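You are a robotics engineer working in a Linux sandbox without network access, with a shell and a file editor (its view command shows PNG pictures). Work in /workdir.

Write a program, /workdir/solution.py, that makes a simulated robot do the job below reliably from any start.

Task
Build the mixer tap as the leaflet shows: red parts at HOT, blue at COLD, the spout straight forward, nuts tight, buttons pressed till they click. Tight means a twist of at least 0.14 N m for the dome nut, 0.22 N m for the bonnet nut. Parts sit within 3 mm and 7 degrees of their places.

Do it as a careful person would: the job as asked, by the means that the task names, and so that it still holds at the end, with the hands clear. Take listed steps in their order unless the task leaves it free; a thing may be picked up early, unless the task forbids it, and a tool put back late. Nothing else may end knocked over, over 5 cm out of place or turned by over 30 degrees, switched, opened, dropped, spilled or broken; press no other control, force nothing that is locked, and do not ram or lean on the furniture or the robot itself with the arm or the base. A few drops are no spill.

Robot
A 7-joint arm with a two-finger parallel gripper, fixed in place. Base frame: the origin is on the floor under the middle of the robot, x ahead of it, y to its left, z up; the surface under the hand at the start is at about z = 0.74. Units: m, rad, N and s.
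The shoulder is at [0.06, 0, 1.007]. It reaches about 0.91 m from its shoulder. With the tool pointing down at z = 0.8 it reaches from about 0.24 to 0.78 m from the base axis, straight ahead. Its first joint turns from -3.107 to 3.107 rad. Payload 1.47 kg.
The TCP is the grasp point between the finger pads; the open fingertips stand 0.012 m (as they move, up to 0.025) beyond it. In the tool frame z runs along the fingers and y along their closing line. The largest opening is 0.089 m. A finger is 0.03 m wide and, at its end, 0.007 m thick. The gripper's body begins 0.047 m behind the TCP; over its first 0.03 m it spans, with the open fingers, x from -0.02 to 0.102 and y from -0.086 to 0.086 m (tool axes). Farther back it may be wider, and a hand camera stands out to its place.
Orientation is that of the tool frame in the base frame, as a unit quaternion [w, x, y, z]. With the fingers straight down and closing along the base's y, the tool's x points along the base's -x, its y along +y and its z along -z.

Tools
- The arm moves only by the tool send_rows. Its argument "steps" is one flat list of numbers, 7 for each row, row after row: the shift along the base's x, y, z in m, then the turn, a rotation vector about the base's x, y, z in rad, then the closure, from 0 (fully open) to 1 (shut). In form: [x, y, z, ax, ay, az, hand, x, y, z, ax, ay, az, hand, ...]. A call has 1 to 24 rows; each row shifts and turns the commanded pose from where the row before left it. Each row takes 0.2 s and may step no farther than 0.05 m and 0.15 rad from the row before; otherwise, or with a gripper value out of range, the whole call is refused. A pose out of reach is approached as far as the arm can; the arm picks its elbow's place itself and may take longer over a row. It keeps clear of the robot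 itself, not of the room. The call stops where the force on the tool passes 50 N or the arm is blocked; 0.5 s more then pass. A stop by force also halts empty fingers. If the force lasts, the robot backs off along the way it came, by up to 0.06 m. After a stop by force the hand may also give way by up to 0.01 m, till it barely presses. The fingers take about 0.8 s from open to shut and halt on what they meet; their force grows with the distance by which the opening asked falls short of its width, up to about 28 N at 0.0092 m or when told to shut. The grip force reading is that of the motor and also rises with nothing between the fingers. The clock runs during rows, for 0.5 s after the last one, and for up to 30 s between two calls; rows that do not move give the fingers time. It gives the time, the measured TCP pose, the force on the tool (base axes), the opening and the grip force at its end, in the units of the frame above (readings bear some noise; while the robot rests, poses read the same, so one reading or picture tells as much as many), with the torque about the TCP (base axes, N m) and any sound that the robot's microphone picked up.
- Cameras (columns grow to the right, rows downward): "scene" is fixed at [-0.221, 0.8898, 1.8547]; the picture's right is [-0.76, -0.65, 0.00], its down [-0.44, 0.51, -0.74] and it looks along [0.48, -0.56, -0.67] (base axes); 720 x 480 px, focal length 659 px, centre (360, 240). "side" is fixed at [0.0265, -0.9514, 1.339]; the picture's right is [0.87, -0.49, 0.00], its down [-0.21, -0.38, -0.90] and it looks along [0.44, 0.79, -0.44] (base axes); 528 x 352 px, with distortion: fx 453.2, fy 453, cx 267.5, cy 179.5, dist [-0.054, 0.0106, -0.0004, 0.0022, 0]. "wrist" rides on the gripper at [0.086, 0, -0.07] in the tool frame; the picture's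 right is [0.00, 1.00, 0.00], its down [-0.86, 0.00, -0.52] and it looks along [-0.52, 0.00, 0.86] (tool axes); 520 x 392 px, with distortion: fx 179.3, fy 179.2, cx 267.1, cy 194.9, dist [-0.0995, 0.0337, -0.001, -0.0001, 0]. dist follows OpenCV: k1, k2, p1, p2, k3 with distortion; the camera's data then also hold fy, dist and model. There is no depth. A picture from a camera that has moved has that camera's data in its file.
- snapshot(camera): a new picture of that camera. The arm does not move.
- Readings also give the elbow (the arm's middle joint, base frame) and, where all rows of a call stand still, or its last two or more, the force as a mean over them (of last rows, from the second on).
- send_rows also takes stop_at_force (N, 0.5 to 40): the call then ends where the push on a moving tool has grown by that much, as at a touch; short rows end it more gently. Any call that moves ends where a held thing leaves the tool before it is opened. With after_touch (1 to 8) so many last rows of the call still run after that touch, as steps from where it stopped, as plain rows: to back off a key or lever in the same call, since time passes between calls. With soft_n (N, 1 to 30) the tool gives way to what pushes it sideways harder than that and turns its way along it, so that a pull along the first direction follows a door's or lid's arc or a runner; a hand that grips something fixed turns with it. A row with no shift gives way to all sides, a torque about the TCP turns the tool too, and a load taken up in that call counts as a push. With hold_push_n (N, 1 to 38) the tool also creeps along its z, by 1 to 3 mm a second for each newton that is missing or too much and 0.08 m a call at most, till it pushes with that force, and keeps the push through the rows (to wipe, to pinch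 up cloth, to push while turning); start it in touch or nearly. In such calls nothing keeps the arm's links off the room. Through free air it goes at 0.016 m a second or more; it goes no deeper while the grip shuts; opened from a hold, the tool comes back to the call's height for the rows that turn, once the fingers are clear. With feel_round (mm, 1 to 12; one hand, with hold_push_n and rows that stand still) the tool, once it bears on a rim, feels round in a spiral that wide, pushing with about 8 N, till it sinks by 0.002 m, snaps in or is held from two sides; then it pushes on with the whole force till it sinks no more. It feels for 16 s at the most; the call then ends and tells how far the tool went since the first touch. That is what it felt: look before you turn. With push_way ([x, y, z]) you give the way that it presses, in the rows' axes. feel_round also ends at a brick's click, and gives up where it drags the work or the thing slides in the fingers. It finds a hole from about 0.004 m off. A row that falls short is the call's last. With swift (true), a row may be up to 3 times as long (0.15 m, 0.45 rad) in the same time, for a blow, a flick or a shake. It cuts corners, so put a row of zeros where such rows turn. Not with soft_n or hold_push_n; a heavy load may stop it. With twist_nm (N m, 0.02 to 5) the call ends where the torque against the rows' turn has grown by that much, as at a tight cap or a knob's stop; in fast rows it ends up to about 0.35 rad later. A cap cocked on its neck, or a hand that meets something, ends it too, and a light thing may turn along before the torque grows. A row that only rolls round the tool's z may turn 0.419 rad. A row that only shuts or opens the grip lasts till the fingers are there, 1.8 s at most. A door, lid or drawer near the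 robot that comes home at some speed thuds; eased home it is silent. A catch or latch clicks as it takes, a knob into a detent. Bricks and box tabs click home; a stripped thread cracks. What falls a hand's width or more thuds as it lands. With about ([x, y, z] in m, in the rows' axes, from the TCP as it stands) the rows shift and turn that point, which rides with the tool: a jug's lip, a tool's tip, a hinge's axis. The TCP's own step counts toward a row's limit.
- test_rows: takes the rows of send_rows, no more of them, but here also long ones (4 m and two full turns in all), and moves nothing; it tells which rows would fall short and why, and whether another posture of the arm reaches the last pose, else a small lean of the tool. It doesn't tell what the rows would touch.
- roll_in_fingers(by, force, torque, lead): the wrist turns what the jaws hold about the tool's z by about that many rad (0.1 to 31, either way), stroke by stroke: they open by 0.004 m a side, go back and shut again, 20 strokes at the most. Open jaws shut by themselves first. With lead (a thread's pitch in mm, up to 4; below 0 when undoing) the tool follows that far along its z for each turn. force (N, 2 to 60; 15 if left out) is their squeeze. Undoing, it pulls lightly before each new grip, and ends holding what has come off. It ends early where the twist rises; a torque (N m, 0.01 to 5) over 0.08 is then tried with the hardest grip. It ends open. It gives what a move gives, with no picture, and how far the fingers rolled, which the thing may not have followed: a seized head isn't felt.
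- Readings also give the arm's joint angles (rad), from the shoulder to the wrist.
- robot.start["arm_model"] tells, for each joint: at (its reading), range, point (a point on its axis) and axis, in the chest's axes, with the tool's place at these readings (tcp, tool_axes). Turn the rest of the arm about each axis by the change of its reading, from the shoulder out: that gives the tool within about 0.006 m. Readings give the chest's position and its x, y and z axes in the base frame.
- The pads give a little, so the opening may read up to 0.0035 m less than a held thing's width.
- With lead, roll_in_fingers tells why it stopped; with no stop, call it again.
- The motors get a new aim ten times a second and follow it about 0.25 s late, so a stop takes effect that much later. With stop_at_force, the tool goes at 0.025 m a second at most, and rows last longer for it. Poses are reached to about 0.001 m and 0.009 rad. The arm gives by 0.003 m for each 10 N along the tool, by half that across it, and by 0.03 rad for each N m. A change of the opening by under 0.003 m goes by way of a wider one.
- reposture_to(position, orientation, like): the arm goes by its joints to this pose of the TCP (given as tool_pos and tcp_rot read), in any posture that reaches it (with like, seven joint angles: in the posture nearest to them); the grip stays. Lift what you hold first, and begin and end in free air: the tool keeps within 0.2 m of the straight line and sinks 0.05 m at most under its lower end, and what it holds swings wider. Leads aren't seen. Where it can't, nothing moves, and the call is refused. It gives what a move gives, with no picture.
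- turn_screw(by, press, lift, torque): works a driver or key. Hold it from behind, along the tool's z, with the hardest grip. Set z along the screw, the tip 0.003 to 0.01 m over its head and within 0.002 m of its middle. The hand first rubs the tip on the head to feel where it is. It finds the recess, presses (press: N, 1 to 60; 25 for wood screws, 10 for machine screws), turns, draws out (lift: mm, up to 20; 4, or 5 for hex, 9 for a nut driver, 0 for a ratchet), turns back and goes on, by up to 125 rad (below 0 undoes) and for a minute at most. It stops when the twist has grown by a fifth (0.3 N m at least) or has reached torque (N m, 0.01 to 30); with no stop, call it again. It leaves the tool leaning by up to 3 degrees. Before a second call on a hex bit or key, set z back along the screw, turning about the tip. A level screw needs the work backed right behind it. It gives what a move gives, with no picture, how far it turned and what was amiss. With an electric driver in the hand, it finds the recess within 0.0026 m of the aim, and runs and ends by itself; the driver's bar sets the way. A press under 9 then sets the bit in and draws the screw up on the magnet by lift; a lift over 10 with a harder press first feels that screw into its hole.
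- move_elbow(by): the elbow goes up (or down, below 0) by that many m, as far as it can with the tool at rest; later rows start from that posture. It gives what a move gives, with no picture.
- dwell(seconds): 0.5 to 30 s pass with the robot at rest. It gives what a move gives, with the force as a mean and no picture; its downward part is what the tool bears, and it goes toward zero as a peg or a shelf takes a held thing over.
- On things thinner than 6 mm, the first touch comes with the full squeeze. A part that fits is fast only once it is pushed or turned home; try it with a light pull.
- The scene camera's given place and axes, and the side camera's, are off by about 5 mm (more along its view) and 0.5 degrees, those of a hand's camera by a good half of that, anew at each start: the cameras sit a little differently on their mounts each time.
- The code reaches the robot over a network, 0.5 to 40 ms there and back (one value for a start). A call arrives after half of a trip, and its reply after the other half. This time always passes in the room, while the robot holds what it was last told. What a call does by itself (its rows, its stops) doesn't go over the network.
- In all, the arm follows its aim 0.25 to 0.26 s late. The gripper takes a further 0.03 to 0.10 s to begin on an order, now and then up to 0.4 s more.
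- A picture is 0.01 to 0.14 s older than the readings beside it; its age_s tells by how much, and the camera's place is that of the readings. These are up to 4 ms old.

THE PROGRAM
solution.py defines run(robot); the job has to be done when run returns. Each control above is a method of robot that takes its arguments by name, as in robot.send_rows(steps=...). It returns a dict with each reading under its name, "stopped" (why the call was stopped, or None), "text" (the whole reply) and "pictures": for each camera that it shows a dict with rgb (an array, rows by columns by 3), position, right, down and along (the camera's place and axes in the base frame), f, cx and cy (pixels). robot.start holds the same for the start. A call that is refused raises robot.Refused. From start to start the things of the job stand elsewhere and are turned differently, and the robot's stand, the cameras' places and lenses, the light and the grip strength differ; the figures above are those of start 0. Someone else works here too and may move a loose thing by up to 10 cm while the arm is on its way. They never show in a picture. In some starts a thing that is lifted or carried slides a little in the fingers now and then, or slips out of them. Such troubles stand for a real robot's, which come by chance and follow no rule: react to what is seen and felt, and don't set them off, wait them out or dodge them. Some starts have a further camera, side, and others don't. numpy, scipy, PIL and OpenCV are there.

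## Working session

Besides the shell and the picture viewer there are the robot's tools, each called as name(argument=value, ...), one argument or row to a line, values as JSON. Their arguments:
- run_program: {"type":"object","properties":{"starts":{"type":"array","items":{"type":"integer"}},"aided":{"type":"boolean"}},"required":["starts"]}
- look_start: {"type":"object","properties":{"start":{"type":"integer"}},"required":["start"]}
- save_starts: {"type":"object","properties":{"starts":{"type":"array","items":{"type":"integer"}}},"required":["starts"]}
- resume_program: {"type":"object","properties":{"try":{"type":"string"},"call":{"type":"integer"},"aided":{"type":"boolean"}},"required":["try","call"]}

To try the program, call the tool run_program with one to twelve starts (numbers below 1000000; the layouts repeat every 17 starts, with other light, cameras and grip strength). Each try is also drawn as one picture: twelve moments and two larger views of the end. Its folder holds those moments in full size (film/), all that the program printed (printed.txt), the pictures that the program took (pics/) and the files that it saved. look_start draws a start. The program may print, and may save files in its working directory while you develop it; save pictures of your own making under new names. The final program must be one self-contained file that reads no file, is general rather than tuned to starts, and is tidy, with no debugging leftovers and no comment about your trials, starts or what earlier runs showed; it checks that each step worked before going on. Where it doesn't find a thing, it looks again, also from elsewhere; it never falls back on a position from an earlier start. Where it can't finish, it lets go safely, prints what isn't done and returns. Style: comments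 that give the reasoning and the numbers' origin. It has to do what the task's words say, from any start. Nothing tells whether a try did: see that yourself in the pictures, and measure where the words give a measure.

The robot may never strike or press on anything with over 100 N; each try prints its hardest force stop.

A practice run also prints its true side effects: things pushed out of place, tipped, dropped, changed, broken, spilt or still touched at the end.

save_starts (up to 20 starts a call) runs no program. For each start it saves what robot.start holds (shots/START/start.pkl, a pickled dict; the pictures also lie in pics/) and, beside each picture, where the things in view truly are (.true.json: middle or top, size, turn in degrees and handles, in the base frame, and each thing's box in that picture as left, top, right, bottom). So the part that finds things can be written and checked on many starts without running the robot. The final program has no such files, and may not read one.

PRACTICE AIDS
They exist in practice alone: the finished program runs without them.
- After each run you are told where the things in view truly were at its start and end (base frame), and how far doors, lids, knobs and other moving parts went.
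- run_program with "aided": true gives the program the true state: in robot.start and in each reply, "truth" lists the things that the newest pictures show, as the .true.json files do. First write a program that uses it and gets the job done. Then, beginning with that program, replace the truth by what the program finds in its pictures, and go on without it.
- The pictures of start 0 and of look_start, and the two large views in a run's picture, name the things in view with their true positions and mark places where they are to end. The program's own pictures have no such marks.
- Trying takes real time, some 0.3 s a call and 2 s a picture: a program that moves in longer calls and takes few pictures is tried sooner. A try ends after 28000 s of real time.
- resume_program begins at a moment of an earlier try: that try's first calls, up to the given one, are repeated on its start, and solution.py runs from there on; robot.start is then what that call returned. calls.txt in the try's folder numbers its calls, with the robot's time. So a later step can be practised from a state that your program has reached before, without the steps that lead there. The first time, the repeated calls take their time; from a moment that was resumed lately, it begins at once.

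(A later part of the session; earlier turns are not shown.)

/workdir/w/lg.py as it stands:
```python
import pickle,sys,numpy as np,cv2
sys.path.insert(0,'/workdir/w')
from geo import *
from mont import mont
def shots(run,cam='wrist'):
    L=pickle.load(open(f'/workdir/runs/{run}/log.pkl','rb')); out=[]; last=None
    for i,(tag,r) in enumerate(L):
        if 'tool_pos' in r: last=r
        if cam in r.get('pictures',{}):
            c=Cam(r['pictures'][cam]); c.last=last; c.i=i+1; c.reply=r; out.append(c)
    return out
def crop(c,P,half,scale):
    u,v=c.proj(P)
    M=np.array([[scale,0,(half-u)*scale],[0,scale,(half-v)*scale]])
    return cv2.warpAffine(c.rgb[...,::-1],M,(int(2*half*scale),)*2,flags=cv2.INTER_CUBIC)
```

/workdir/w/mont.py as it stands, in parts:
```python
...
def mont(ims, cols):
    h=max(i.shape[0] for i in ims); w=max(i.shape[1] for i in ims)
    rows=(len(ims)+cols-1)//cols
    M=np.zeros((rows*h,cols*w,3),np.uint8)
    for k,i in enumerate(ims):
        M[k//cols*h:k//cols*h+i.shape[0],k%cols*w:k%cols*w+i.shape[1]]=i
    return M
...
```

```bash
cd /workdir; for R in $(ls -d runs/* | tail -4); do echo $R; grep -E "^(wall|err|body)" $R/dbg.txt | tr '\n' ' '; echo; grep -E "reach|stopped" $R/dbg.txt | cut -c1-20,200-400; done; head -12 $R/dbg.txt | cut -c1-80
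```

```text
runs/012_start1
body 0.46000000000000074 0.3760000000000012 0.8377580409572782 err [-0.8 -1.8 -0.1] err [-0.7 -1.6  0.4] err [-0.7 -1.2 -0.6] err [-0.5 -1.2  0. ] err [-0.1 -0.9  0.3] err [ 0.6 -1.6 -0.3] err [-0.7 -1.4 -0.1] err [-0.1 -0.1  0. ] wall 1797952546.6576846 1797952684.4522288 
runs/012_start15
body 0.4440000000000007 0.5520000000000014 0.7853981633974483 err [0.4 2.  1.7] err [0.4 0.8 1.7] err [-0.3  0.2  1.3] err [ 0.5 -0.1 -0.2] err [0.1 0.  0.4] err [ 0.3  0.4 -0.3] err [-0.7  0.2 -0.9] err [-0.4  0.3 -1.4] wall 1797952546.9475958 1797952690.2475536 
runs/012_start3
body 0.5480000000000008 0.08400000000000096 0.0 err [ 0.9 -1.  -0.9] err [ 0.8 -1.  -1.3] err [ 0.5 -0.1 -0.7] err [ 1.1  0.1 -0.9] err [ 0.5 -0.5 -1.1] err [ 0.3 -0.5 -0.5] err [ 0.6 -0.3 -0.5] err [ 0.3 -0.9 -0.4] wall 1797952548.1598387 1797952688.155563 
runs/012_start6
body 0.48000000000000076 -0.36799999999999944 -0.7330382858376184 err [-1.5  0.9 -0.4] err [-1.7  0.8 -0.4] err [-0.3  0.8 -0.2] err [-1.4  0.6 -0.4] err [ 0.   0.6 -0.8] err [-0.3  0.5 -0.8] err [-0.2  0.7  0.2] err [ 0.   1.3 -0.4] wall 1797952543.806547 1797952690.4948688 
body 0.48000000000000076 -0.36799999999999944 -0.7330382858376184
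1 rows5 {} | 3.9 time: 4.4; tool_pos: [0.3917, -0.2873, 0.9805]; tcp_rot: [0.0, 
2 snapshot{'camera': 'wrist'} | 1.4 taken
3 rows9 {} | 2.2 time: 6.7; tool_pos: [0.4798, -0.368, 0.9198]; tcp_rot: [-0.001
4 snapshot{'camera': 'wrist'} | 2.8 taken
5 rows12 {} | 3.2 time: 9.6; tool_pos: [0.4802, -0.3683, 0.9205]; tcp_rot: [0.00
6 snapshot{'camera': 'wrist'} | 2.2 taken
7 rows12 {} | 2.8 time: 12.6; tool_pos: [0.4806, -0.3676, 0.9201]; tcp_rot: [0.0
8 snapshot{'camera': 'wrist'} | 2.3 taken
9 rows17 {} | 3.6 time: 16.5; tool_pos: [0.1049, -0.478, 0.9994]; tcp_rot: [0.0,
10 snapshot{'camera': 'wrist'} | 2.0 taken
11 rows6 {} | 1.6 time: 18.2; tool_pos: [0.1145, -0.5677, 0.9999]; tcp_rot: [0.1
```

```bash
cd /workdir; ls; ls w; cat w/base2.py; cat w/cam_fb.py; cat w/e9.py; cat w/dbg.sh
```

```text
pics
runs
shots
solution.py
start0
w
ba.py
ba2.py
base.py
base2.py
bodies.json
cal0.npy
cam_fb.py
dbg.sh
e1.py
e2.py
e3.py
e4.py
e5.py
e6.py
e7.py
e8.py
e9.py
ef.py
fb.py
geo.py
leaf.png
lg.py
m1.py
m2.py
m3.py
m4.py
m_scene0.png
m_scene12.png
m_scene6.png
m_wrist.png
m_wrist2.png
mont.py
t.png
t2.png
tr.py
import numpy as np, cv2, pickle, time
from scipy.spatial.transform import Rotation as Rot
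def wrap(a): return (a+np.pi)%(2*np.pi)-np.pi
def rot(face,lean=0): return Rot.from_euler('ZY',[face,-lean])*Rot.from_matrix(np.diag([1.,-1,-1]))
def az(p): return np.arctan2(p[1],p[0]-.06)
def rad(p): return np.hypot(p[1],p[0]-.06)
def polar(a,r,z): return np.array([.06+r*np.cos(a),r*np.sin(a),z])
def say(*a): print(*a,file=open('dbg.txt','a'))
def tip(w): return np.interp(w,[0,.018,.036,.0525,.0708,.0885],[.0244,.0253,.0245,.0225,.0185,.0123])
def clo(w): return float(np.clip(1-w/.0885,0,1))
Z=[0]*6
class Arm:
    def __init__(s,robot,hand=0.):
        s.r=robot; s.last=robot.start; s.hand=hand; s.log=[]; s.t0=time.time()
        s.aim=s.p; s.aR=s.R
    @property
    def p(s): return np.array(s.last['tool_pos'],float)
    @property
    def R(s): q=s.last['tcp_rot']; return Rot.from_quat([*q[1:],q[0]])
    def call(s,name,tag=None,**k):
        t=time.time(); r=getattr(s.r,name)(**k); tag=tag or name+str(k)
        s.last=r if 'tool_pos' in r else s.last
        say(len(s.log)+1,tag,'|','%.1f'%(time.time()-t),'; '.join(x for x in r['text'].split('\n') if not x.startswith(('chest','elbow','joint'))).replace('the force on the tool changed by as much as was asked','F').replace("; the commanded pose now lies on the row's line, as far along as the tool got",''))
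        s.log.append((tag,r)); return r
    def snap(s,c='wrist'): return s.call('snapshot',camera=c)
    def rows(s,rows,**k):
        s.hand=rows[-1][6]
        r=s.call('send_rows','rows%d %s'%(len(rows),k),steps=[float(v) for r in rows for v in r],**k)
        d=np.sum(rows,0)[:3]
        if 'measured one' in r['text'] or 'out of reach' in r['text'] or 'hold_push_n' in k: s.aim=s.p; s.aR=s.R
        elif r['stopped']:
            if np.linalg.norm(d)>1e-6: d=d/np.linalg.norm(d); s.aim=s.aim+d*(d@(s.p-s.aim))
            s.aR=s.R
        else:
            s.aim=s.aim+d
            for w in rows: s.aR=Rot.from_rotvec(w[3:6])*s.aR
        return r
    def go(s,p,face=None,lean=0,hand=None,settle=0,**k):
        hand=s.hand if hand is None else hand
        p=np.array(p,float); p0=s.aim; y=s.aR.apply([0,1,0]); f0=np.arctan2(y[0],-y[1])
        face=f0 if face is None else face
        q7=s.last['joint angles'][6]; rel0=q7+wrap(az(p0)-f0-q7); rel1=wrap(az(p)-face)
        df=az(p)-az(p0)-(rel1-rel0)
        T0=Rot.from_euler('z',-f0)*s.aR; tv=(rot(0,lean)*T0.inv()).as_rotvec()
        L=np.linalg.norm([p[2]-p0[2],rad(p)-rad(p0),(az(p)-az(p0))*max(rad(p),rad(p0))])
        n=int(max(1,np.ceil(L/.048),np.ceil(np.hypot(df,np.linalg.norm(tv))/.145)))
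        t=np.arange(n+1)/n
        P=[polar(az(p0)+(az(p)-az(p0))*i,rad(p0)+(rad(p)-rad(p0))*i,p0[2]+(p[2]-p0[2])*i) for i in t]
        Rs=[Rot.from_euler('z',f0+df*i)*Rot.from_rotvec(tv*i)*T0 for i in t]
        rows=[[*(P[i+1]-P[i]),*(Rs[i+1]*Rs[i].inv()).as_rotvec(),hand] for i in range(n)]+[[0]*6+[hand]]*settle
        for i in range(0,len(rows),24):
            r=s.rows(rows[i:i+24],**k)
            if r['stopped']: break
        return r
    def save(s): pickle.dump(s.log,open('log.pkl','wb')); say('wall',s.t0,time.time())
import numpy as np, cv2, pickle
from scipy.spatial.transform import Rotation as Rot
class Cam:
    def __init__(s,p):
        s.rgb=p.get('rgb'); s.pos=np.array(p['position'],float)
        R=np.array([p['right'],p['down'],p['along']],float).T
        u,_,vt=np.linalg.svd(R); s.R=u@vt
        s.fx=p['f']; s.fy=p.get('fy',p['f']); s.cx=p['cx']-.5; s.cy=p['cy']-.5
        s.dist=np.array(p.get('dist',np.zeros(5)),float)
        s.K=np.array([[s.fx,0,s.cx],[0,s.fy,s.cy],[0,0,1]])
    def proj(s,P):
        q=(np.asarray(P,float)-s.pos)@s.R
        x=q[...,0]/q[...,2]; y=q[...,1]/q[...,2]; r2=x*x+y*y
        k1,k2,p1,p2,k3=s.dist
        g=1+r2*(k1+r2*(k2+r2*k3))
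        return np.stack([s.fx*(x*g+2*p1*x*y+p2*(r2+2*x*x))+s.cx, s.fy*(y*g+p1*(r2+2*y*y)+2*p2*x*y)+s.cy],-1)
    def ray(s,uv):
        uv=np.asarray(uv,float)
        n=cv2.undistortPointsIter(uv.reshape(-1,1,2),s.K,s.dist,None,None,(3,50,1e-9)).reshape(uv.shape)
        d=np.concatenate([n,np.ones(n.shape[:-1]+(1,))],-1)@s.R.T
        return d/np.linalg.norm(d,axis=-1,keepdims=True)
    def onz(s,uv,z):
        d=s.ray(uv); return s.pos+d*((z-s.pos[2])/d[...,2])[...,None]
def plan(c,z,res=.004,box=(-.4,1.1,-1.1,1.1)):
    x,y=np.meshgrid(np.arange(box[0],box[1],res),np.arange(box[2],box[3],res),indexing='ij')
    P=np.stack([x,y,0*x+z],-1); q=(P-c.pos)@c.R
    ok=(q[...,2]>.02)&(np.hypot(q[...,0],q[...,1])<1.9*q[...,2]); P[~ok]=c.pos+c.R[:,2]
    uv=c.proj(P).astype(np.float32); h,w=c.rgb.shape[:2]
    ok&=(uv[...,0]>0)&(uv[...,0]<w-1)&(uv[...,1]>0)&(uv[...,1]<h-1)
    return cv2.remap(c.rgb,uv[...,0],uv[...,1],cv2.INTER_LINEAR)*ok[...,None],ok,x,y
def find(c):
    im,ok,x,y=plan(c,.78); f=im.astype(np.float32)+1
    R,G,B=f[...,0],f[...,1],f[...,2]
    wood=((R>1.12*G)&(G>1.15*B)&(R<1.8*G)&ok).astype(np.float32); green=((G>1.04*R)&(G>B)&ok).astype(np.float32)
    a,b=np.meshgrid(np.arange(-48,49)*.004,np.arange(-48,49)*.004,indexing='ij'); best=(-9,)
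    for t in np.radians(np.arange(-90,90,3)):
        u=abs(a*np.cos(t)+b*np.sin(t)); v=abs(-a*np.sin(t)+b*np.cos(t))
        top=((u<.045)&(v<.135)&((u>.028)|(v>.108))).astype(np.float32); out=((u<.065)&(v<.155)&((u>.045)|(v>.135))).astype(np.float32)
        s=cv2.filter2D(wood-green,-1,top/top.sum())+cv2.filter2D(green,-1,out/out.sum())
        k=np.unravel_index(s.argmax(),s.shape)
        if s[k]>best[0]: best=(s[k],x[k],y[k],t)
    return best
def run(robot):
    A=Arm(robot)
    _,bx,by,bt=max(find(Cam(p)) for p in robot.start['pictures'].values()); say('body',bx,by,bt)
    b=np.array([bx,by,0]); a=az(b); U=np.array([np.cos(bt),np.sin(bt),0]); V=np.array([-U[1],U[0],0])
    sg=1 if A.last['joint angles'][6]>0 else -1
    A.go(b-.12*U+[0,0,.98],a-sg*2.6,settle=1); A.snap()
    for f in (-sg*1.5,0,sg*1.5):
        A.go(b+[0,0,.92],bt+f,settle=1); A.snap()
    for k,da in enumerate((-.75,0,.75)):
        for r,l in ((.48,0),(.57,.6))[::1 if k%2==0 else -1]:
            A.go(polar(bt*.5+a*.5+da,r,1.0),bt*.5+a*.5+da,l,settle=1); A.snap()
    T=[t for t in robot.start['truth'] if 'leaf' not in t['name'] and 'block' not in t['name']]
    T.sort(key=lambda t:-az(t['centre']))
    for t in T:
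        c=np.array(t['centre']); u,v=(c-b)@U,(c-b)@V
        if 'spout' in t['name']:
            y=np.radians(t['yaw']); c=c+.034*np.array([-np.sin(y),np.cos(y),0]); u,v=(c-b)@U,(c-b)@V
        r=rad(c); l=0; z=.86
        if u>.13 and abs(v)<.33: r-=.1; l=.5; z=.9
        elif r>.69: r=min(r-.07,.76); l=.55; z=.87
        elif abs(u)<.13 and abs(v)<.2: z=.89
        A.go(polar(az(c),r,.91),az(c),l)
        A.go(polar(az(c),r,z),az(c),l,settle=1); A.snap()
        A.go(polar(az(c),r,.91),az(c),l)
    A.go(b-.1*U+[0,0,.93],bt,settle=1)
    for i in range(8):
        A.rows([[0,0,-.003,0,0,0,0]],**({'stop_at_force':3} if i%4>1 else {})); say('err',((A.p-A.aim)*1e3).round(1))
    A.save()
#!/bin/bash
cd /workdir; R=$(ls -d runs/* | tail -1); echo $R; sed -E 's/time: [0-9.]+; //; s/tcp_rot: \[[^]]*\]; //; s/tool_pos: //; s/ft_force/f/; s/grasp_force/g/; s/opening/o/; s/moment/m/' $R/dbg.txt | grep -v "^[0-9]* snapshot" | grep -vE "${1:-^[0-9]+ rows[0-9]+ \{\} .*g: [0-9.]+$}" | cut -c1-420; cd w; python3 -c "
from lg import *
S=shots('$(basename $R)')
if S: cv2.imwrite('t.png',mont([c.rgb[60:330,110:430,::-1] for c in S],5))
"
```

```bash
cd /workdir; cat w/geo.py w/lg.py w/mont.py w/tr.py w/ba.py w/ef.py; cat w/base.py; ls runs
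```

```text
import numpy as np, cv2, pickle
from scipy.spatial.transform import Rotation as Rot
class Cam:
    def __init__(s,p):
        s.rgb=p.get('rgb'); s.pos=np.array(p['position'],float)
        R=np.array([p['right'],p['down'],p['along']],float).T
        u,_,vt=np.linalg.svd(R); s.R=u@vt
        s.fx=p['f']; s.fy=p.get('fy',p['f']); s.cx=p['cx']-.5; s.cy=p['cy']-.5
        s.dist=np.array(p.get('dist',np.zeros(5)),float)
        s.K=np.array([[s.fx,0,s.cx],[0,s.fy,s.cy],[0,0,1]])
    def proj(s,P):
        q=(np.asarray(P,float)-s.pos)@s.R
        x=q[...,0]/q[...,2]; y=q[...,1]/q[...,2]; r2=x*x+y*y
        k1,k2,p1,p2,k3=s.dist
        g=1+r2*(k1+r2*(k2+r2*k3))
        return np.stack([s.fx*(x*g+2*p1*x*y+p2*(r2+2*x*x))+s.cx, s.fy*(y*g+p1*(r2+2*y*y)+2*p2*x*y)+s.cy],-1)
    def ray(s,uv):
        uv=np.asarray(uv,float)
        n=cv2.undistortPointsIter(uv.reshape(-1,1,2),s.K,s.dist,None,None,(3,50,1e-9)).reshape(uv.shape)
        d=np.concatenate([n,np.ones(n.shape[:-1]+(1,))],-1)@s.R.T
        return d/np.linalg.norm(d,axis=-1,keepdims=True)
    def onz(s,uv,z):
        d=s.ray(uv); return s.pos+d*((z-s.pos[2])/d[...,2])[...,None]
def tri(obs):
    A=np.zeros((3,3));b=np.zeros(3)
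    for c,uv in obs:
        d=c.ray(uv); M=np.eye(3)-np.outer(d,d); A+=M;b+=M@c.pos
    return np.linalg.solve(A,b)
import pickle,sys,numpy as np,cv2
sys.path.insert(0,'/workdir/w')
from geo import *
from mont import mont
def shots(run,cam='wrist'):
    L=pickle.load(open(f'/workdir/runs/{run}/log.pkl','rb')); out=[]; last=None
    for i,(tag,r) in enumerate(L):
        if 'tool_pos' in r: last=r
        if cam in r.get('pictures',{}):
            c=Cam(r['pictures'][cam]); c.last=last; c.i=i+1; c.reply=r; out.append(c)
    return out
def crop(c,P,half,scale):
    u,v=c.proj(P)
    M=np.array([[scale,0,(half-u)*scale],[0,scale,(half-v)*scale]])
    return cv2.warpAffine(c.rgb[...,::-1],M,(int(2*half*scale),)*2,flags=cv2.INTER_CUBIC)
import pickle, numpy as np, cv2, sys
def mont(ims, cols):
    h=max(i.shape[0] for i in ims); w=max(i.shape[1] for i in ims)
    rows=(len(ims)+cols-1)//cols
    M=np.zeros((rows*h,cols*w,3),np.uint8)
    for k,i in enumerate(ims):
        M[k//cols*h:k//cols*h+i.shape[0],k%cols*w:k%cols*w+i.shape[1]]=i
    return M
if __name__=='__main__':
    D=[pickle.load(open(f'shots/{s}/start.pkl','rb')) for s in range(17)]
    for g in range(0,17,6):
        cv2.imwrite(f'w/m_scene{g}.png',mont([d['pictures']['scene']['rgb'][...,::-1] for d in D[g:g+6]],2))
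    cv2.imwrite('w/m_wrist.png',mont([d['pictures']['wrist']['rgb'][...,::-1] for d in D[:9]],3))
    cv2.imwrite('w/m_wrist2.png',mont([d['pictures']['wrist']['rgb'][...,::-1] for d in D[9:]],3))
    for s,d in enumerate(D):
        print(s,d['tool_pos'],d['tcp_rot'],d['chest position'],d['joint angles'],{k:(np.round(v['position'],2).tolist(),v['f'],v['rgb'].shape) for k,v in d['pictures'].items()})
import json,glob
def truth(s):
    T={}
    for f in glob.glob(f'shots/{s}/pics/*.true.json'):
        for t in json.load(open(f))['things']:
            T[(t['name'],tuple(t['centre']))]=t
    return sorted(T.values(),key=lambda t:t['name'])
if __name__=='__main__':
  for s in range(17):
    T=truth(s)
    print(s,len(T),'; '.join(f"{t['name'].split()[0][:4]} {t['centre'][0]:.2f},{t['centre'][1]:.2f}"+(f" TILT{t['tilt']} z{t['centre'][2]}" if t['tilt'] else '') for t in T))
import sys; sys.path.insert(0,'/workdir/w')
from lg import *
from scipy.optimize import least_squares
import copy
def corr(c,x):
    d=copy.copy(c); d.pos=c.pos+c.R@x[:3]; d.R=c.R@Rot.from_rotvec(x[3:6]).as_matrix()
    if len(x)>6:
        d.fx=c.fx*(1+x[6]); d.fy=c.fy*(1+x[6]); d.cx=c.cx+x[7]; d.cy=c.cy+x[8]
        d.K=np.array([[d.fx,0,d.cx],[0,d.fy,d.cy],[0,0,1]])
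    return d
def ortho(c,O,U,V,n,m,res):
    a,b=np.meshgrid(np.arange(n)*res,np.arange(m)*res)
    P=O+a[...,None]*U+b[...,None]*V
    uv=c.proj(P).astype(np.float32); q=(P-c.pos)@c.R
    ok=(q[...,2]>0.02)&(np.hypot(q[...,0],q[...,1])<1.9*q[...,2])&(uv[...,0]>3)&(uv[...,0]<516)&(uv[...,1]>3)&(uv[...,1]<222)
    return cv2.remap(c.rgb,uv[...,0],uv[...,1],cv2.INTER_CUBIC),ok,P
def matches(S):
    M=[]
    planes=[(np.array([.665,-.16,.745]),np.array([0,1.,0]),np.array([.512,0,.859]),520,380,.0008),(np.array([.25,-.3,.74]),np.array([1.,0,0]),np.array([0,1.,0]),410,700,.001)]
    for pi,pl in enumerate(planes[:1]):
        O=[ortho(c,*pl) for c in S]
        G=[cv2.cvtColor(o[0],cv2.COLOR_RGB2GRAY).astype(np.float32) for o in O]
        for i in range(len(S)):
            m=cv2.erode(O[i][1].astype(np.uint8),np.ones((41,41)))
            pts=cv2.goodFeaturesToTrack(G[i],60,.05,15,mask=m)
            if pts is None: continue
            for j in range(i+1,len(S)):
                for u,v in pts[:,0].astype(int):
                    if u<30 or v<30 or u>pl[3]-31 or v>pl[4]-31 or not O[j][1][v-28:v+29,u-28:u+29].all(): continue
                    r=cv2.matchTemplate(G[j][v-28:v+29,u-28:u+29],G[i][v-12:v+13,u-12:u+13],cv2.TM_CCOEFF_NORMED)
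                    _,mx,_,(a,b)=cv2.minMaxLoc(r)
                    if mx<.9 or not(0<a<32 and 0<b<32): continue
                    da=.5*(r[b,a-1]-r[b,a+1])/(r[b,a-1]-2*r[b,a]+r[b,a+1]); db=.5*(r[b-1,a]-r[b+1,a])/(r[b-1,a]-2*r[b,a]+r[b+1,a])
                    P1=O[i][2][v,u]; P2=P1+pl[1]*pl[5]*(a+da-16)+pl[2]*pl[5]*(b+db-16)
                    M.append((i,j,*S[i].proj(P1),*S[j].proj(P2)))
    return np.array(M)
if __name__=='__main__':
    S=shots('004_start0')[:20]
    M=matches(S); print(len(M))
    I=M[:,0].astype(int);J=M[:,1].astype(int)
    def res(x,full):
        C=[corr(c,x[3:]) for c in S]
        n=np.array([-np.cos(x[1])*np.cos(x[2]),-np.cos(x[1])*np.sin(x[2]),np.sin(x[1])]); O=np.array([x[0],0.04,.85])
        out=np.zeros((len(M),2)); P=np.zeros((len(M),3))
        for i,c in enumerate(C):
            k=I==i
            if k.any():
                d=c.ray(M[k,2:4]); P[k]=c.pos+d*(((O-c.pos)@n)/(d@n))[:,None]
        for i,c in enumerate(C):
            k=J==i
            if k.any(): out[k]=c.proj(P[k])-M[k,4:6]
        return out.ravel()
    for n in (6,9):
        r=least_squares(res,np.r_[.73,.54,0,np.zeros(n)],args=(0,),loss='soft_l1',f_scale=.2,x_scale='jac')
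        print(np.round(r.x,5),np.median(abs(r.fun)),np.sqrt(np.diag(np.linalg.inv(r.jac.T@r.jac))).round(5)*.3)
        if n==6: np.save('w/cal0.npy',r.x[3:])
from ba import *
np.set_printoptions(suppress=True,linewidth=200,precision=4)
def circle(c,r,n=48):
    a=np.arange(n)*2*np.pi/n; u=np.stack([np.cos(a),np.sin(a),0*a],1)
    return np.array(c)+r*u, np.stack([-u[:,1],u[:,0],0*a],1)
def line(a,b,n):
    a=np.array(a);b=np.array(b); t=np.linspace(.04,.96,n)[:,None]
    return a+(b-a)*t, np.tile((b-a)/np.linalg.norm(b-a),(n,1))
def cat(L): return np.vstack([l[0] for l in L]),np.vstack([l[1] for l in L])
def edges(c,P,T,reach):
    uv=c.proj(P); t=c.proj(P+1e-4*T)-uv; t/=np.linalg.norm(t,axis=1)[:,None]; n=np.stack([t[:,1],-t[:,0]],1)
    s=np.arange(-reach-1,reach+1.01,.25)
    q=(uv[:,None]+s[None,:,None]*n[:,None]).astype(np.float32)
    im=c.rgb.astype(np.float32)
    pr=cv2.remap(im,q[...,0],q[...,1],cv2.INTER_CUBIC)
    g=np.linalg.norm(pr[:,4:]-pr[:,:-4],axis=2); s=s[2:-2]
    pk=(g[:,1:-1]>=g[:,2:])&(g[:,1:-1]>g[:,:-2])
    sc=g[:,1:-1]*pk*np.exp(-.5*(s[1:-1]/reach)**2)
    k=sc.argmax(1)+1; i=np.arange(len(k))
    d=.5*(g[i,k-1]-g[i,k+1])/(g[i,k-1]-2*g[i,k]+g[i,k+1]-1e-6)
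    ok=(sc.max(1)>6)&(uv[:,0]>5)&(uv[:,0]<514)&(uv[:,1]>5)&((uv[:,1]<222)|((abs(uv[:,0]-267)<55)&(uv[:,1]<310)))&((P-c.pos)@c.R[:,2]>.02)
    return uv+n*(s[k]+.25*np.clip(d,-1,1))[:,None],n,ok
def fit(S,model,x,reaches=(4,3,2,1.5)):
    x=np.array(x,float)
    for re in reaches:
        E=[edges(c,*model(x,c),re) for c in S]
        def res(x): return np.concatenate([(((c.proj(model(x,c)[0])-e[0])*e[1]).sum(1))[e[2]] for c,e in zip(S,E)])
        r=least_squares(res,x,loss='cauchy',f_scale=re/6,x_scale='jac'); x=r.x
    return x,np.median(abs(r.fun)),len(r.fun)
def show(c,P,half=50,scale=4,at=None):
    at=P.mean(0) if at is None else at
    im=crop(c,at,half,scale); uv=(c.proj(P)-c.proj(at)+half)*scale
    for u,v in uv: 
        if abs(u)<1e4 and abs(v)<1e4: cv2.circle(im,(int(u*16),int(v*16)),14,(255,0,255),-1,cv2.LINE_AA,4)
    return im
import numpy as np, cv2, pickle, time
from scipy.spatial.transform import Rotation as Rot
def quat(q): return Rot.from_quat([q[1],q[2],q[3],q[0]])
DOWN=Rot.from_matrix(np.diag([-1.,1,-1]))
def down(yaw,pitch=0): return Rot.from_euler('z',yaw)*Rot.from_euler('y',-pitch)*DOWN
def wrap(a): return (a+np.pi)%(2*np.pi)-np.pi
class Arm:
    def __init__(s,robot,verbose=True):
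        s.r=robot; s.last=robot.start; s.hand=0.; s.log=[]; s.verbose=verbose
        s.cp=s.p; s.cR=s.R
    @property
    def p(s): return np.array(s.last['tool_pos'],float)
    @property
    def R(s): return quat(s.last['tcp_rot'])
    @property
    def yaw(s):
        y=s.R.apply([0,1,0]); return np.arctan2(-y[0],y[1])
    def note(s,tag,r):
        s.last=r if 'tool_pos' in r else s.last
        t=r['text'].split('\n')
        if s.verbose: print(len(s.log)+1,tag,'|','; '.join(x for x in t if not x.startswith(('chest','elbow','joint'))).replace('the force on the tool changed by as much as was asked','F').replace("; the commanded pose now lies on the row's line, as far along as the tool got",''),file=open('dbg.txt','a'))
        s.log.append((tag,r))
        return r
    def call(s,name,**k): return s.note(name+str(k),getattr(s.r,name)(**k))
    def snap(s,c='wrist'): return s.call('snapshot',camera=c)
    def rows(s,rows,**k):
        s.hand=rows[-1][6]
        return s.note('rows%d %s'%(len(rows),k),s.r.send_rows(steps=[float(v) for r in rows for v in r],**k))
    def go(s,p,yaw=None,pitch=0,hand=None,step=.045,settle=1,**k):
        hand=s.hand if hand is None else hand
        p=np.array(p,float); p0=s.p; R0=s.R; y0=s.yaw
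        if yaw is None: yaw=y0
        az0=np.arctan2(p0[1],p0[0]-.06); az1=np.arctan2(p[1],p[0]-.06)
        q7=s.last['joint angles'][6]
        e=wrap(az0-y0+np.pi-q7)
        want=wrap(az1-yaw+np.pi)
        dy=(az1-az0)-(want-(q7+e))
        T0=(Rot.from_euler('z',-y0)*R0); T1=down(0,pitch)
        tv=(T1*T0.inv()).as_rotvec()
        n=int(max(1,np.ceil(np.linalg.norm(p-p0)/step),np.ceil(np.hypot(dy,np.linalg.norm(tv))/.14)))
        Rs=[Rot.from_euler('z',y0+dy*i/n)*Rot.from_rotvec(tv*i/n)*T0 for i in range(n+1)]
        rows=[[*((p-p0)/n),*(Rs[i+1]*Rs[i].inv()).as_rotvec(),hand] for i in range(n)]+[[0]*6+[hand]]*settle
        for i in range(0,len(rows),24):
            r=s.rows(rows[i:i+24],**k)
            if r['stopped']: break
        return r
    def save(s): pickle.dump(s.log,open('log.pkl','wb'))

def tip(w): return np.interp(w,[0,.018,.036,.0525,.0708,.0885],[.0244,.0253,.0245,.0225,.0185,.0123])
def clo(w): return float(np.clip(1-w/.0885,0,1))
Z=[0]*6
def say(*a): print(*a,file=open('dbg.txt','a'))
def pick(A,x,y,w,h,yaw,hi=.93):
    say('== pick',x,y)
    A.go([x,y,hi],yaw,hand=clo(w+.02),settle=0)
    A.go([x,y,.74+h+tip(w)],yaw)
    A.go([x,y,.74+h+tip(w)],yaw)
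    A.rows([Z+[1]]*2)
    p=A.p
    A.go([x,y,hi],yaw,settle=0)
    return np.array([x,y,.74])-p
def lower(A,dz,F=6):
    n=int(np.ceil(dz/.004))
    return A.rows([[0,0,-dz/n,0,0,0,A.hand]]*n,stop_at_force=F)
def over(A,x,y,z,yaw,hi=.93):
    A.go([x,y,hi],yaw,settle=0); A.go([x,y,z],yaw); A.go([x,y,z],yaw)
def leave(A,w,hi=.93):
    A.rows([Z+[clo(w+.014)]]*2); A.go([*A.p[:2],hi])
def feel(A,F=8,w=3,n=10):
    return A.rows([Z+[A.hand]]*n,hold_push_n=F,feel_round=w)
def tell(A,name,near=(.5,.03)):
    r=A.snap()
    say([(t['name'],t['centre'],t['yaw'],t['tilt'],t['foot_top_z']) for t in r['truth'] if name in t['name'] and np.hypot(t['centre'][0]-near[0],t['centre'][1]-near[1])<.1])
002_start1
003_start0
004_start0
005_start0
007_start0
008_start0
009_start0
010_start0
011_start0
012_start1
012_start15
012_start3
012_start6
```

```bash
cd /workdir; cat w/e7.py; echo ------; cat w/e8.py; cat runs/010_start0/calls.txt | tail -12; python3 -c "
import json
for t in json.load(open('shots/0/pics/000_scene.true.json'))['things']: print(t)
" ; ls shots/0/pics
```

```text
def run(robot):
    A=Arm(robot); A.hand=1
    for i in range(4):
        A.call('roll_in_fingers',by=12,force=15,torque=0.2,lead=1.5)
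        tell(A,'dome')
    A.save()
------
def run(robot):
    A=Arm(robot); A.hand=clo(.046)
    A.go(A.p,np.radians(250))
    A.rows([Z+[1]]*2)
    for i in range(12):
        A.rows([[0,0,0,0,0,-.02,1]]*2+[Z+[1]]*3); say('yaw',np.degrees(A.yaw),A.last['moment'])
    tell(A,'')
    A.rows([Z+[clo(.046)]]*2)
    for tq in (.3,.5,.8):
        A.call('roll_in_fingers',by=2,force=15,torque=tq,lead=1.5)
        tell(A,'')
    A.save()
39 71.4 s send_rows
40 72.3 s send_rows
41 73.2 s send_rows
42 74.5 s send_rows
43 115.2 s roll_in_fingers
44 115.2 s snapshot
45 164.7 s roll_in_fingers
46 164.7 s snapshot
47 213.8 s roll_in_fingers
48 213.8 s snapshot
49 237.4 s roll_in_fingers
50 237.4 s snapshot
{'name': 'bearing ring', 'centre': [0.373, -0.023, 0.745], 'size': [0.037, 0.037, 0.01], 'yaw': -122.0, 'tilt': 0, 'foot_top_z': [0.74, 0.75], 'box': [415, 276, 431, 290]}
{'name': 'swing spout', 'centre': [0.4, -0.312, 0.763], 'size': [0.037, 0.179, 0.047], 'yaw': -59.0, 'tilt': 0, 'foot_top_z': [0.74, 0.787], 'box': [447, 202, 517, 225]}
{'name': 'valve cartridge', 'centre': [0.331, 0.245, 0.777], 'size': [0.022, 0.022, 0.074], 'yaw': 58.0, 'tilt': 0, 'foot_top_z': [0.74, 0.814], 'box': [357, 341, 368, 368]}
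{'name': 'bell cover', 'centre': [0.251, 0.197, 0.755], 'size': [0.049, 0.049, 0.03], 'yaw': -134.0, 'tilt': 0, 'foot_top_z': [0.74, 0.77], 'box': [395, 354, 419, 381]}
{'name': 'three-wing handle', 'centre': [0.537, -0.215, 0.75], 'size': [0.043, 0.049, 0.02], 'yaw': 34.0, 'tilt': 0, 'foot_top_z': [0.74, 0.76], 'box': [408, 205, 426, 221]}
{'name': 'valve cartridge', 'centre': [0.475, 0.228, 0.751], 'size': [0.022, 0.022, 0.074], 'yaw': 22.0, 'tilt': 90, 'foot_top_z': [0.736, 0.766], 'box': [310, 307, 328, 336]}
{'name': 'bell cover', 'centre': [0.665, -0.454, 0.755], 'size': [0.049, 0.049, 0.03], 'yaw': 13.0, 'tilt': 0, 'foot_top_z': [0.74, 0.77], 'box': [422, 144, 440, 162]}
{'name': 'three-wing handle', 'centre': [0.614, -0.031, 0.75], 'size': [0.043, 0.049, 0.02], 'yaw': -46.0, 'tilt': 0, 'foot_top_z': [0.74, 0.76], 'box': [339, 227, 358, 244]}
{'name': 'dome nut', 'centre': [0.297, -0.111, 0.75], 'size': [0.032, 0.032, 0.021], 'yaw': -69.0, 'tilt': 0, 'foot_top_z': [0.74, 0.761], 'box': [464, 269, 479, 284]}
{'name': 'bonnet nut', 'centre': [0.324, 0.074, 0.753], 'size': [0.039, 0.039, 0.026], 'yaw': -176.0, 'tilt': 0, 'foot_top_z': [0.74, 0.766], 'box': [406, 305, 424, 326]}
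{'name': 'index button', 'centre': [0.626, 0.301, 0.746], 'size': [0.018, 0.018, 0.012], 'yaw': 144.0, 'tilt': 0, 'foot_top_z': [0.74, 0.752], 'box': [242, 305, 251, 314]}
{'name': 'bonnet nut', 'centre': [0.31, -0.201, 0.753], 'size': [0.039, 0.039, 0.026], 'yaw': -142.0, 'tilt': 0, 'foot_top_z': [0.74, 0.766], 'box': [479, 244, 497, 262]}
{'name': 'index button', 'centre': [0.675, 0.421, 0.746], 'size': [0.018, 0.018, 0.012], 'yaw': 32.0, 'tilt': 0, 'foot_top_z': [0.74, 0.752], 'box': [186, 325, 195, 334]}
000_scene.json
000_scene.png
000_scene.true.json
000_side.json
000_side.png
000_side.true.json
000_wrist.json
000_wrist.png
000_wrist.true.json
```

View /workdir/start0/pics/000_scene.png

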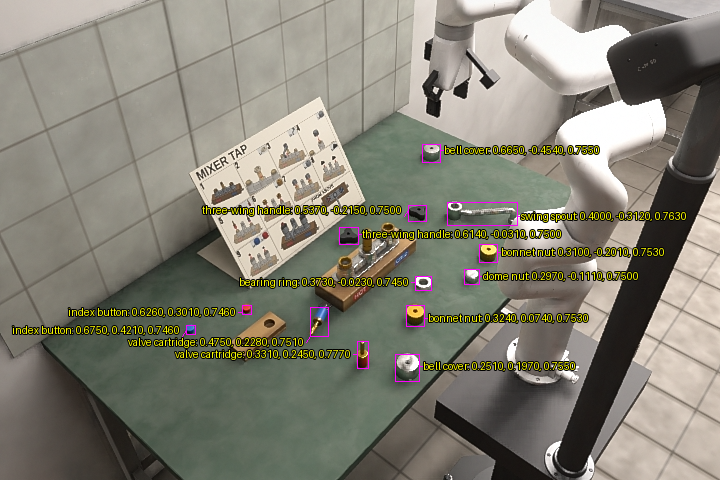

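View /workdir/w/leaf.png

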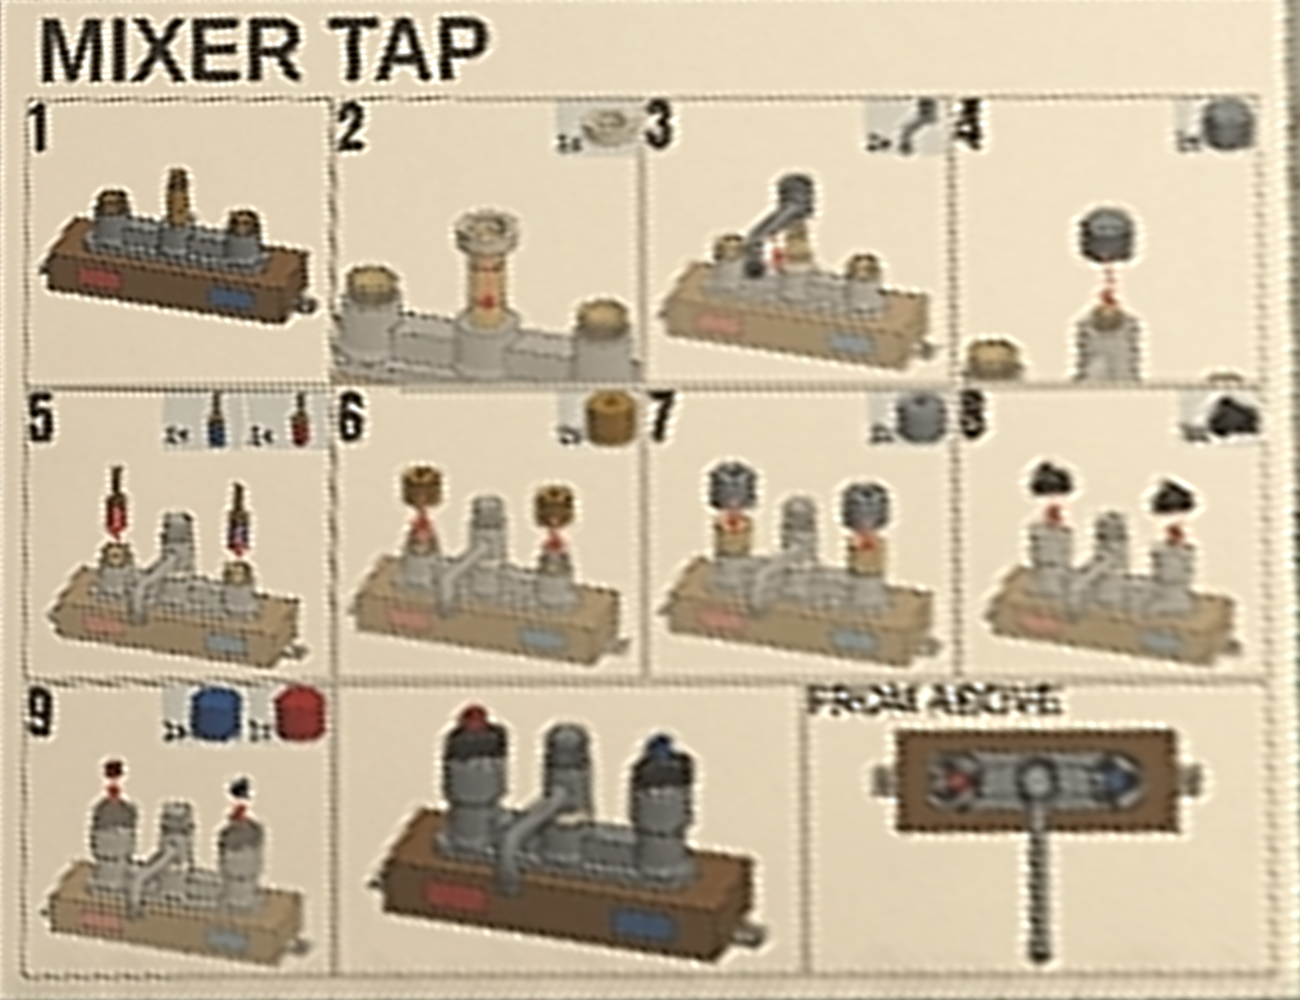

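```bash
cd /workdir/w; python3 -c "
from lg import *
S=shots('012_start3')
cv2.imwrite('t.png',mont([c.rgb[:330,:,::-1] for c in S[:10]],3))
cv2.imwrite('t2.png',mont([c.rgb[60:330,110:430,::-1] for c in S[10:]],5))
"; cat e6.py
```

```text
def feel(A,F=8,w=3,n=10):
    return A.rows([Z+[A.hand]]*n,hold_push_n=F,feel_round=w)
def run(robot):
    A=Arm(robot); bx,by=.4997,.0298
    A.go([0.45,-0.15,0.95],np.pi)
    o=pick(A,.3726,-.0231,.037,.002,np.pi); say('offset',o)
    over(A,bx+.0015,by,.876-o[2],np.pi)
    lower(A,.075,3); say('ring bottom',A.p[2]+o[2])
    feel(A); say('ring bottom',A.p[2]+o[2])
    A.snap(); leave(A,.037); A.snap()
    t=np.radians(31); d=.037
    o=pick(A,.4604-d*np.cos(t),-.2758-d*np.sin(t),.014,.016,np.pi+t); say('offset',o)
    A.call('dwell',seconds=2)
    A.snap()
    over(A,bx-d,by,.876-o[2],np.pi); A.snap()
    lower(A,.065,3); say('spout bottom',A.p[2]+o[2])
    A.snap()
    feel(A,6); say('spout bottom',A.p[2]+o[2])
    A.snap(); leave(A,.014); A.snap()
    o=pick(A,.2966,-.1111,.032,.004,np.pi); say('offset',o)
    over(A,bx,by,.876-o[2],np.pi)
    lower(A,.025,3); say('dome bottom',A.p[2]+o[2])
    A.snap()
    A.save()
```

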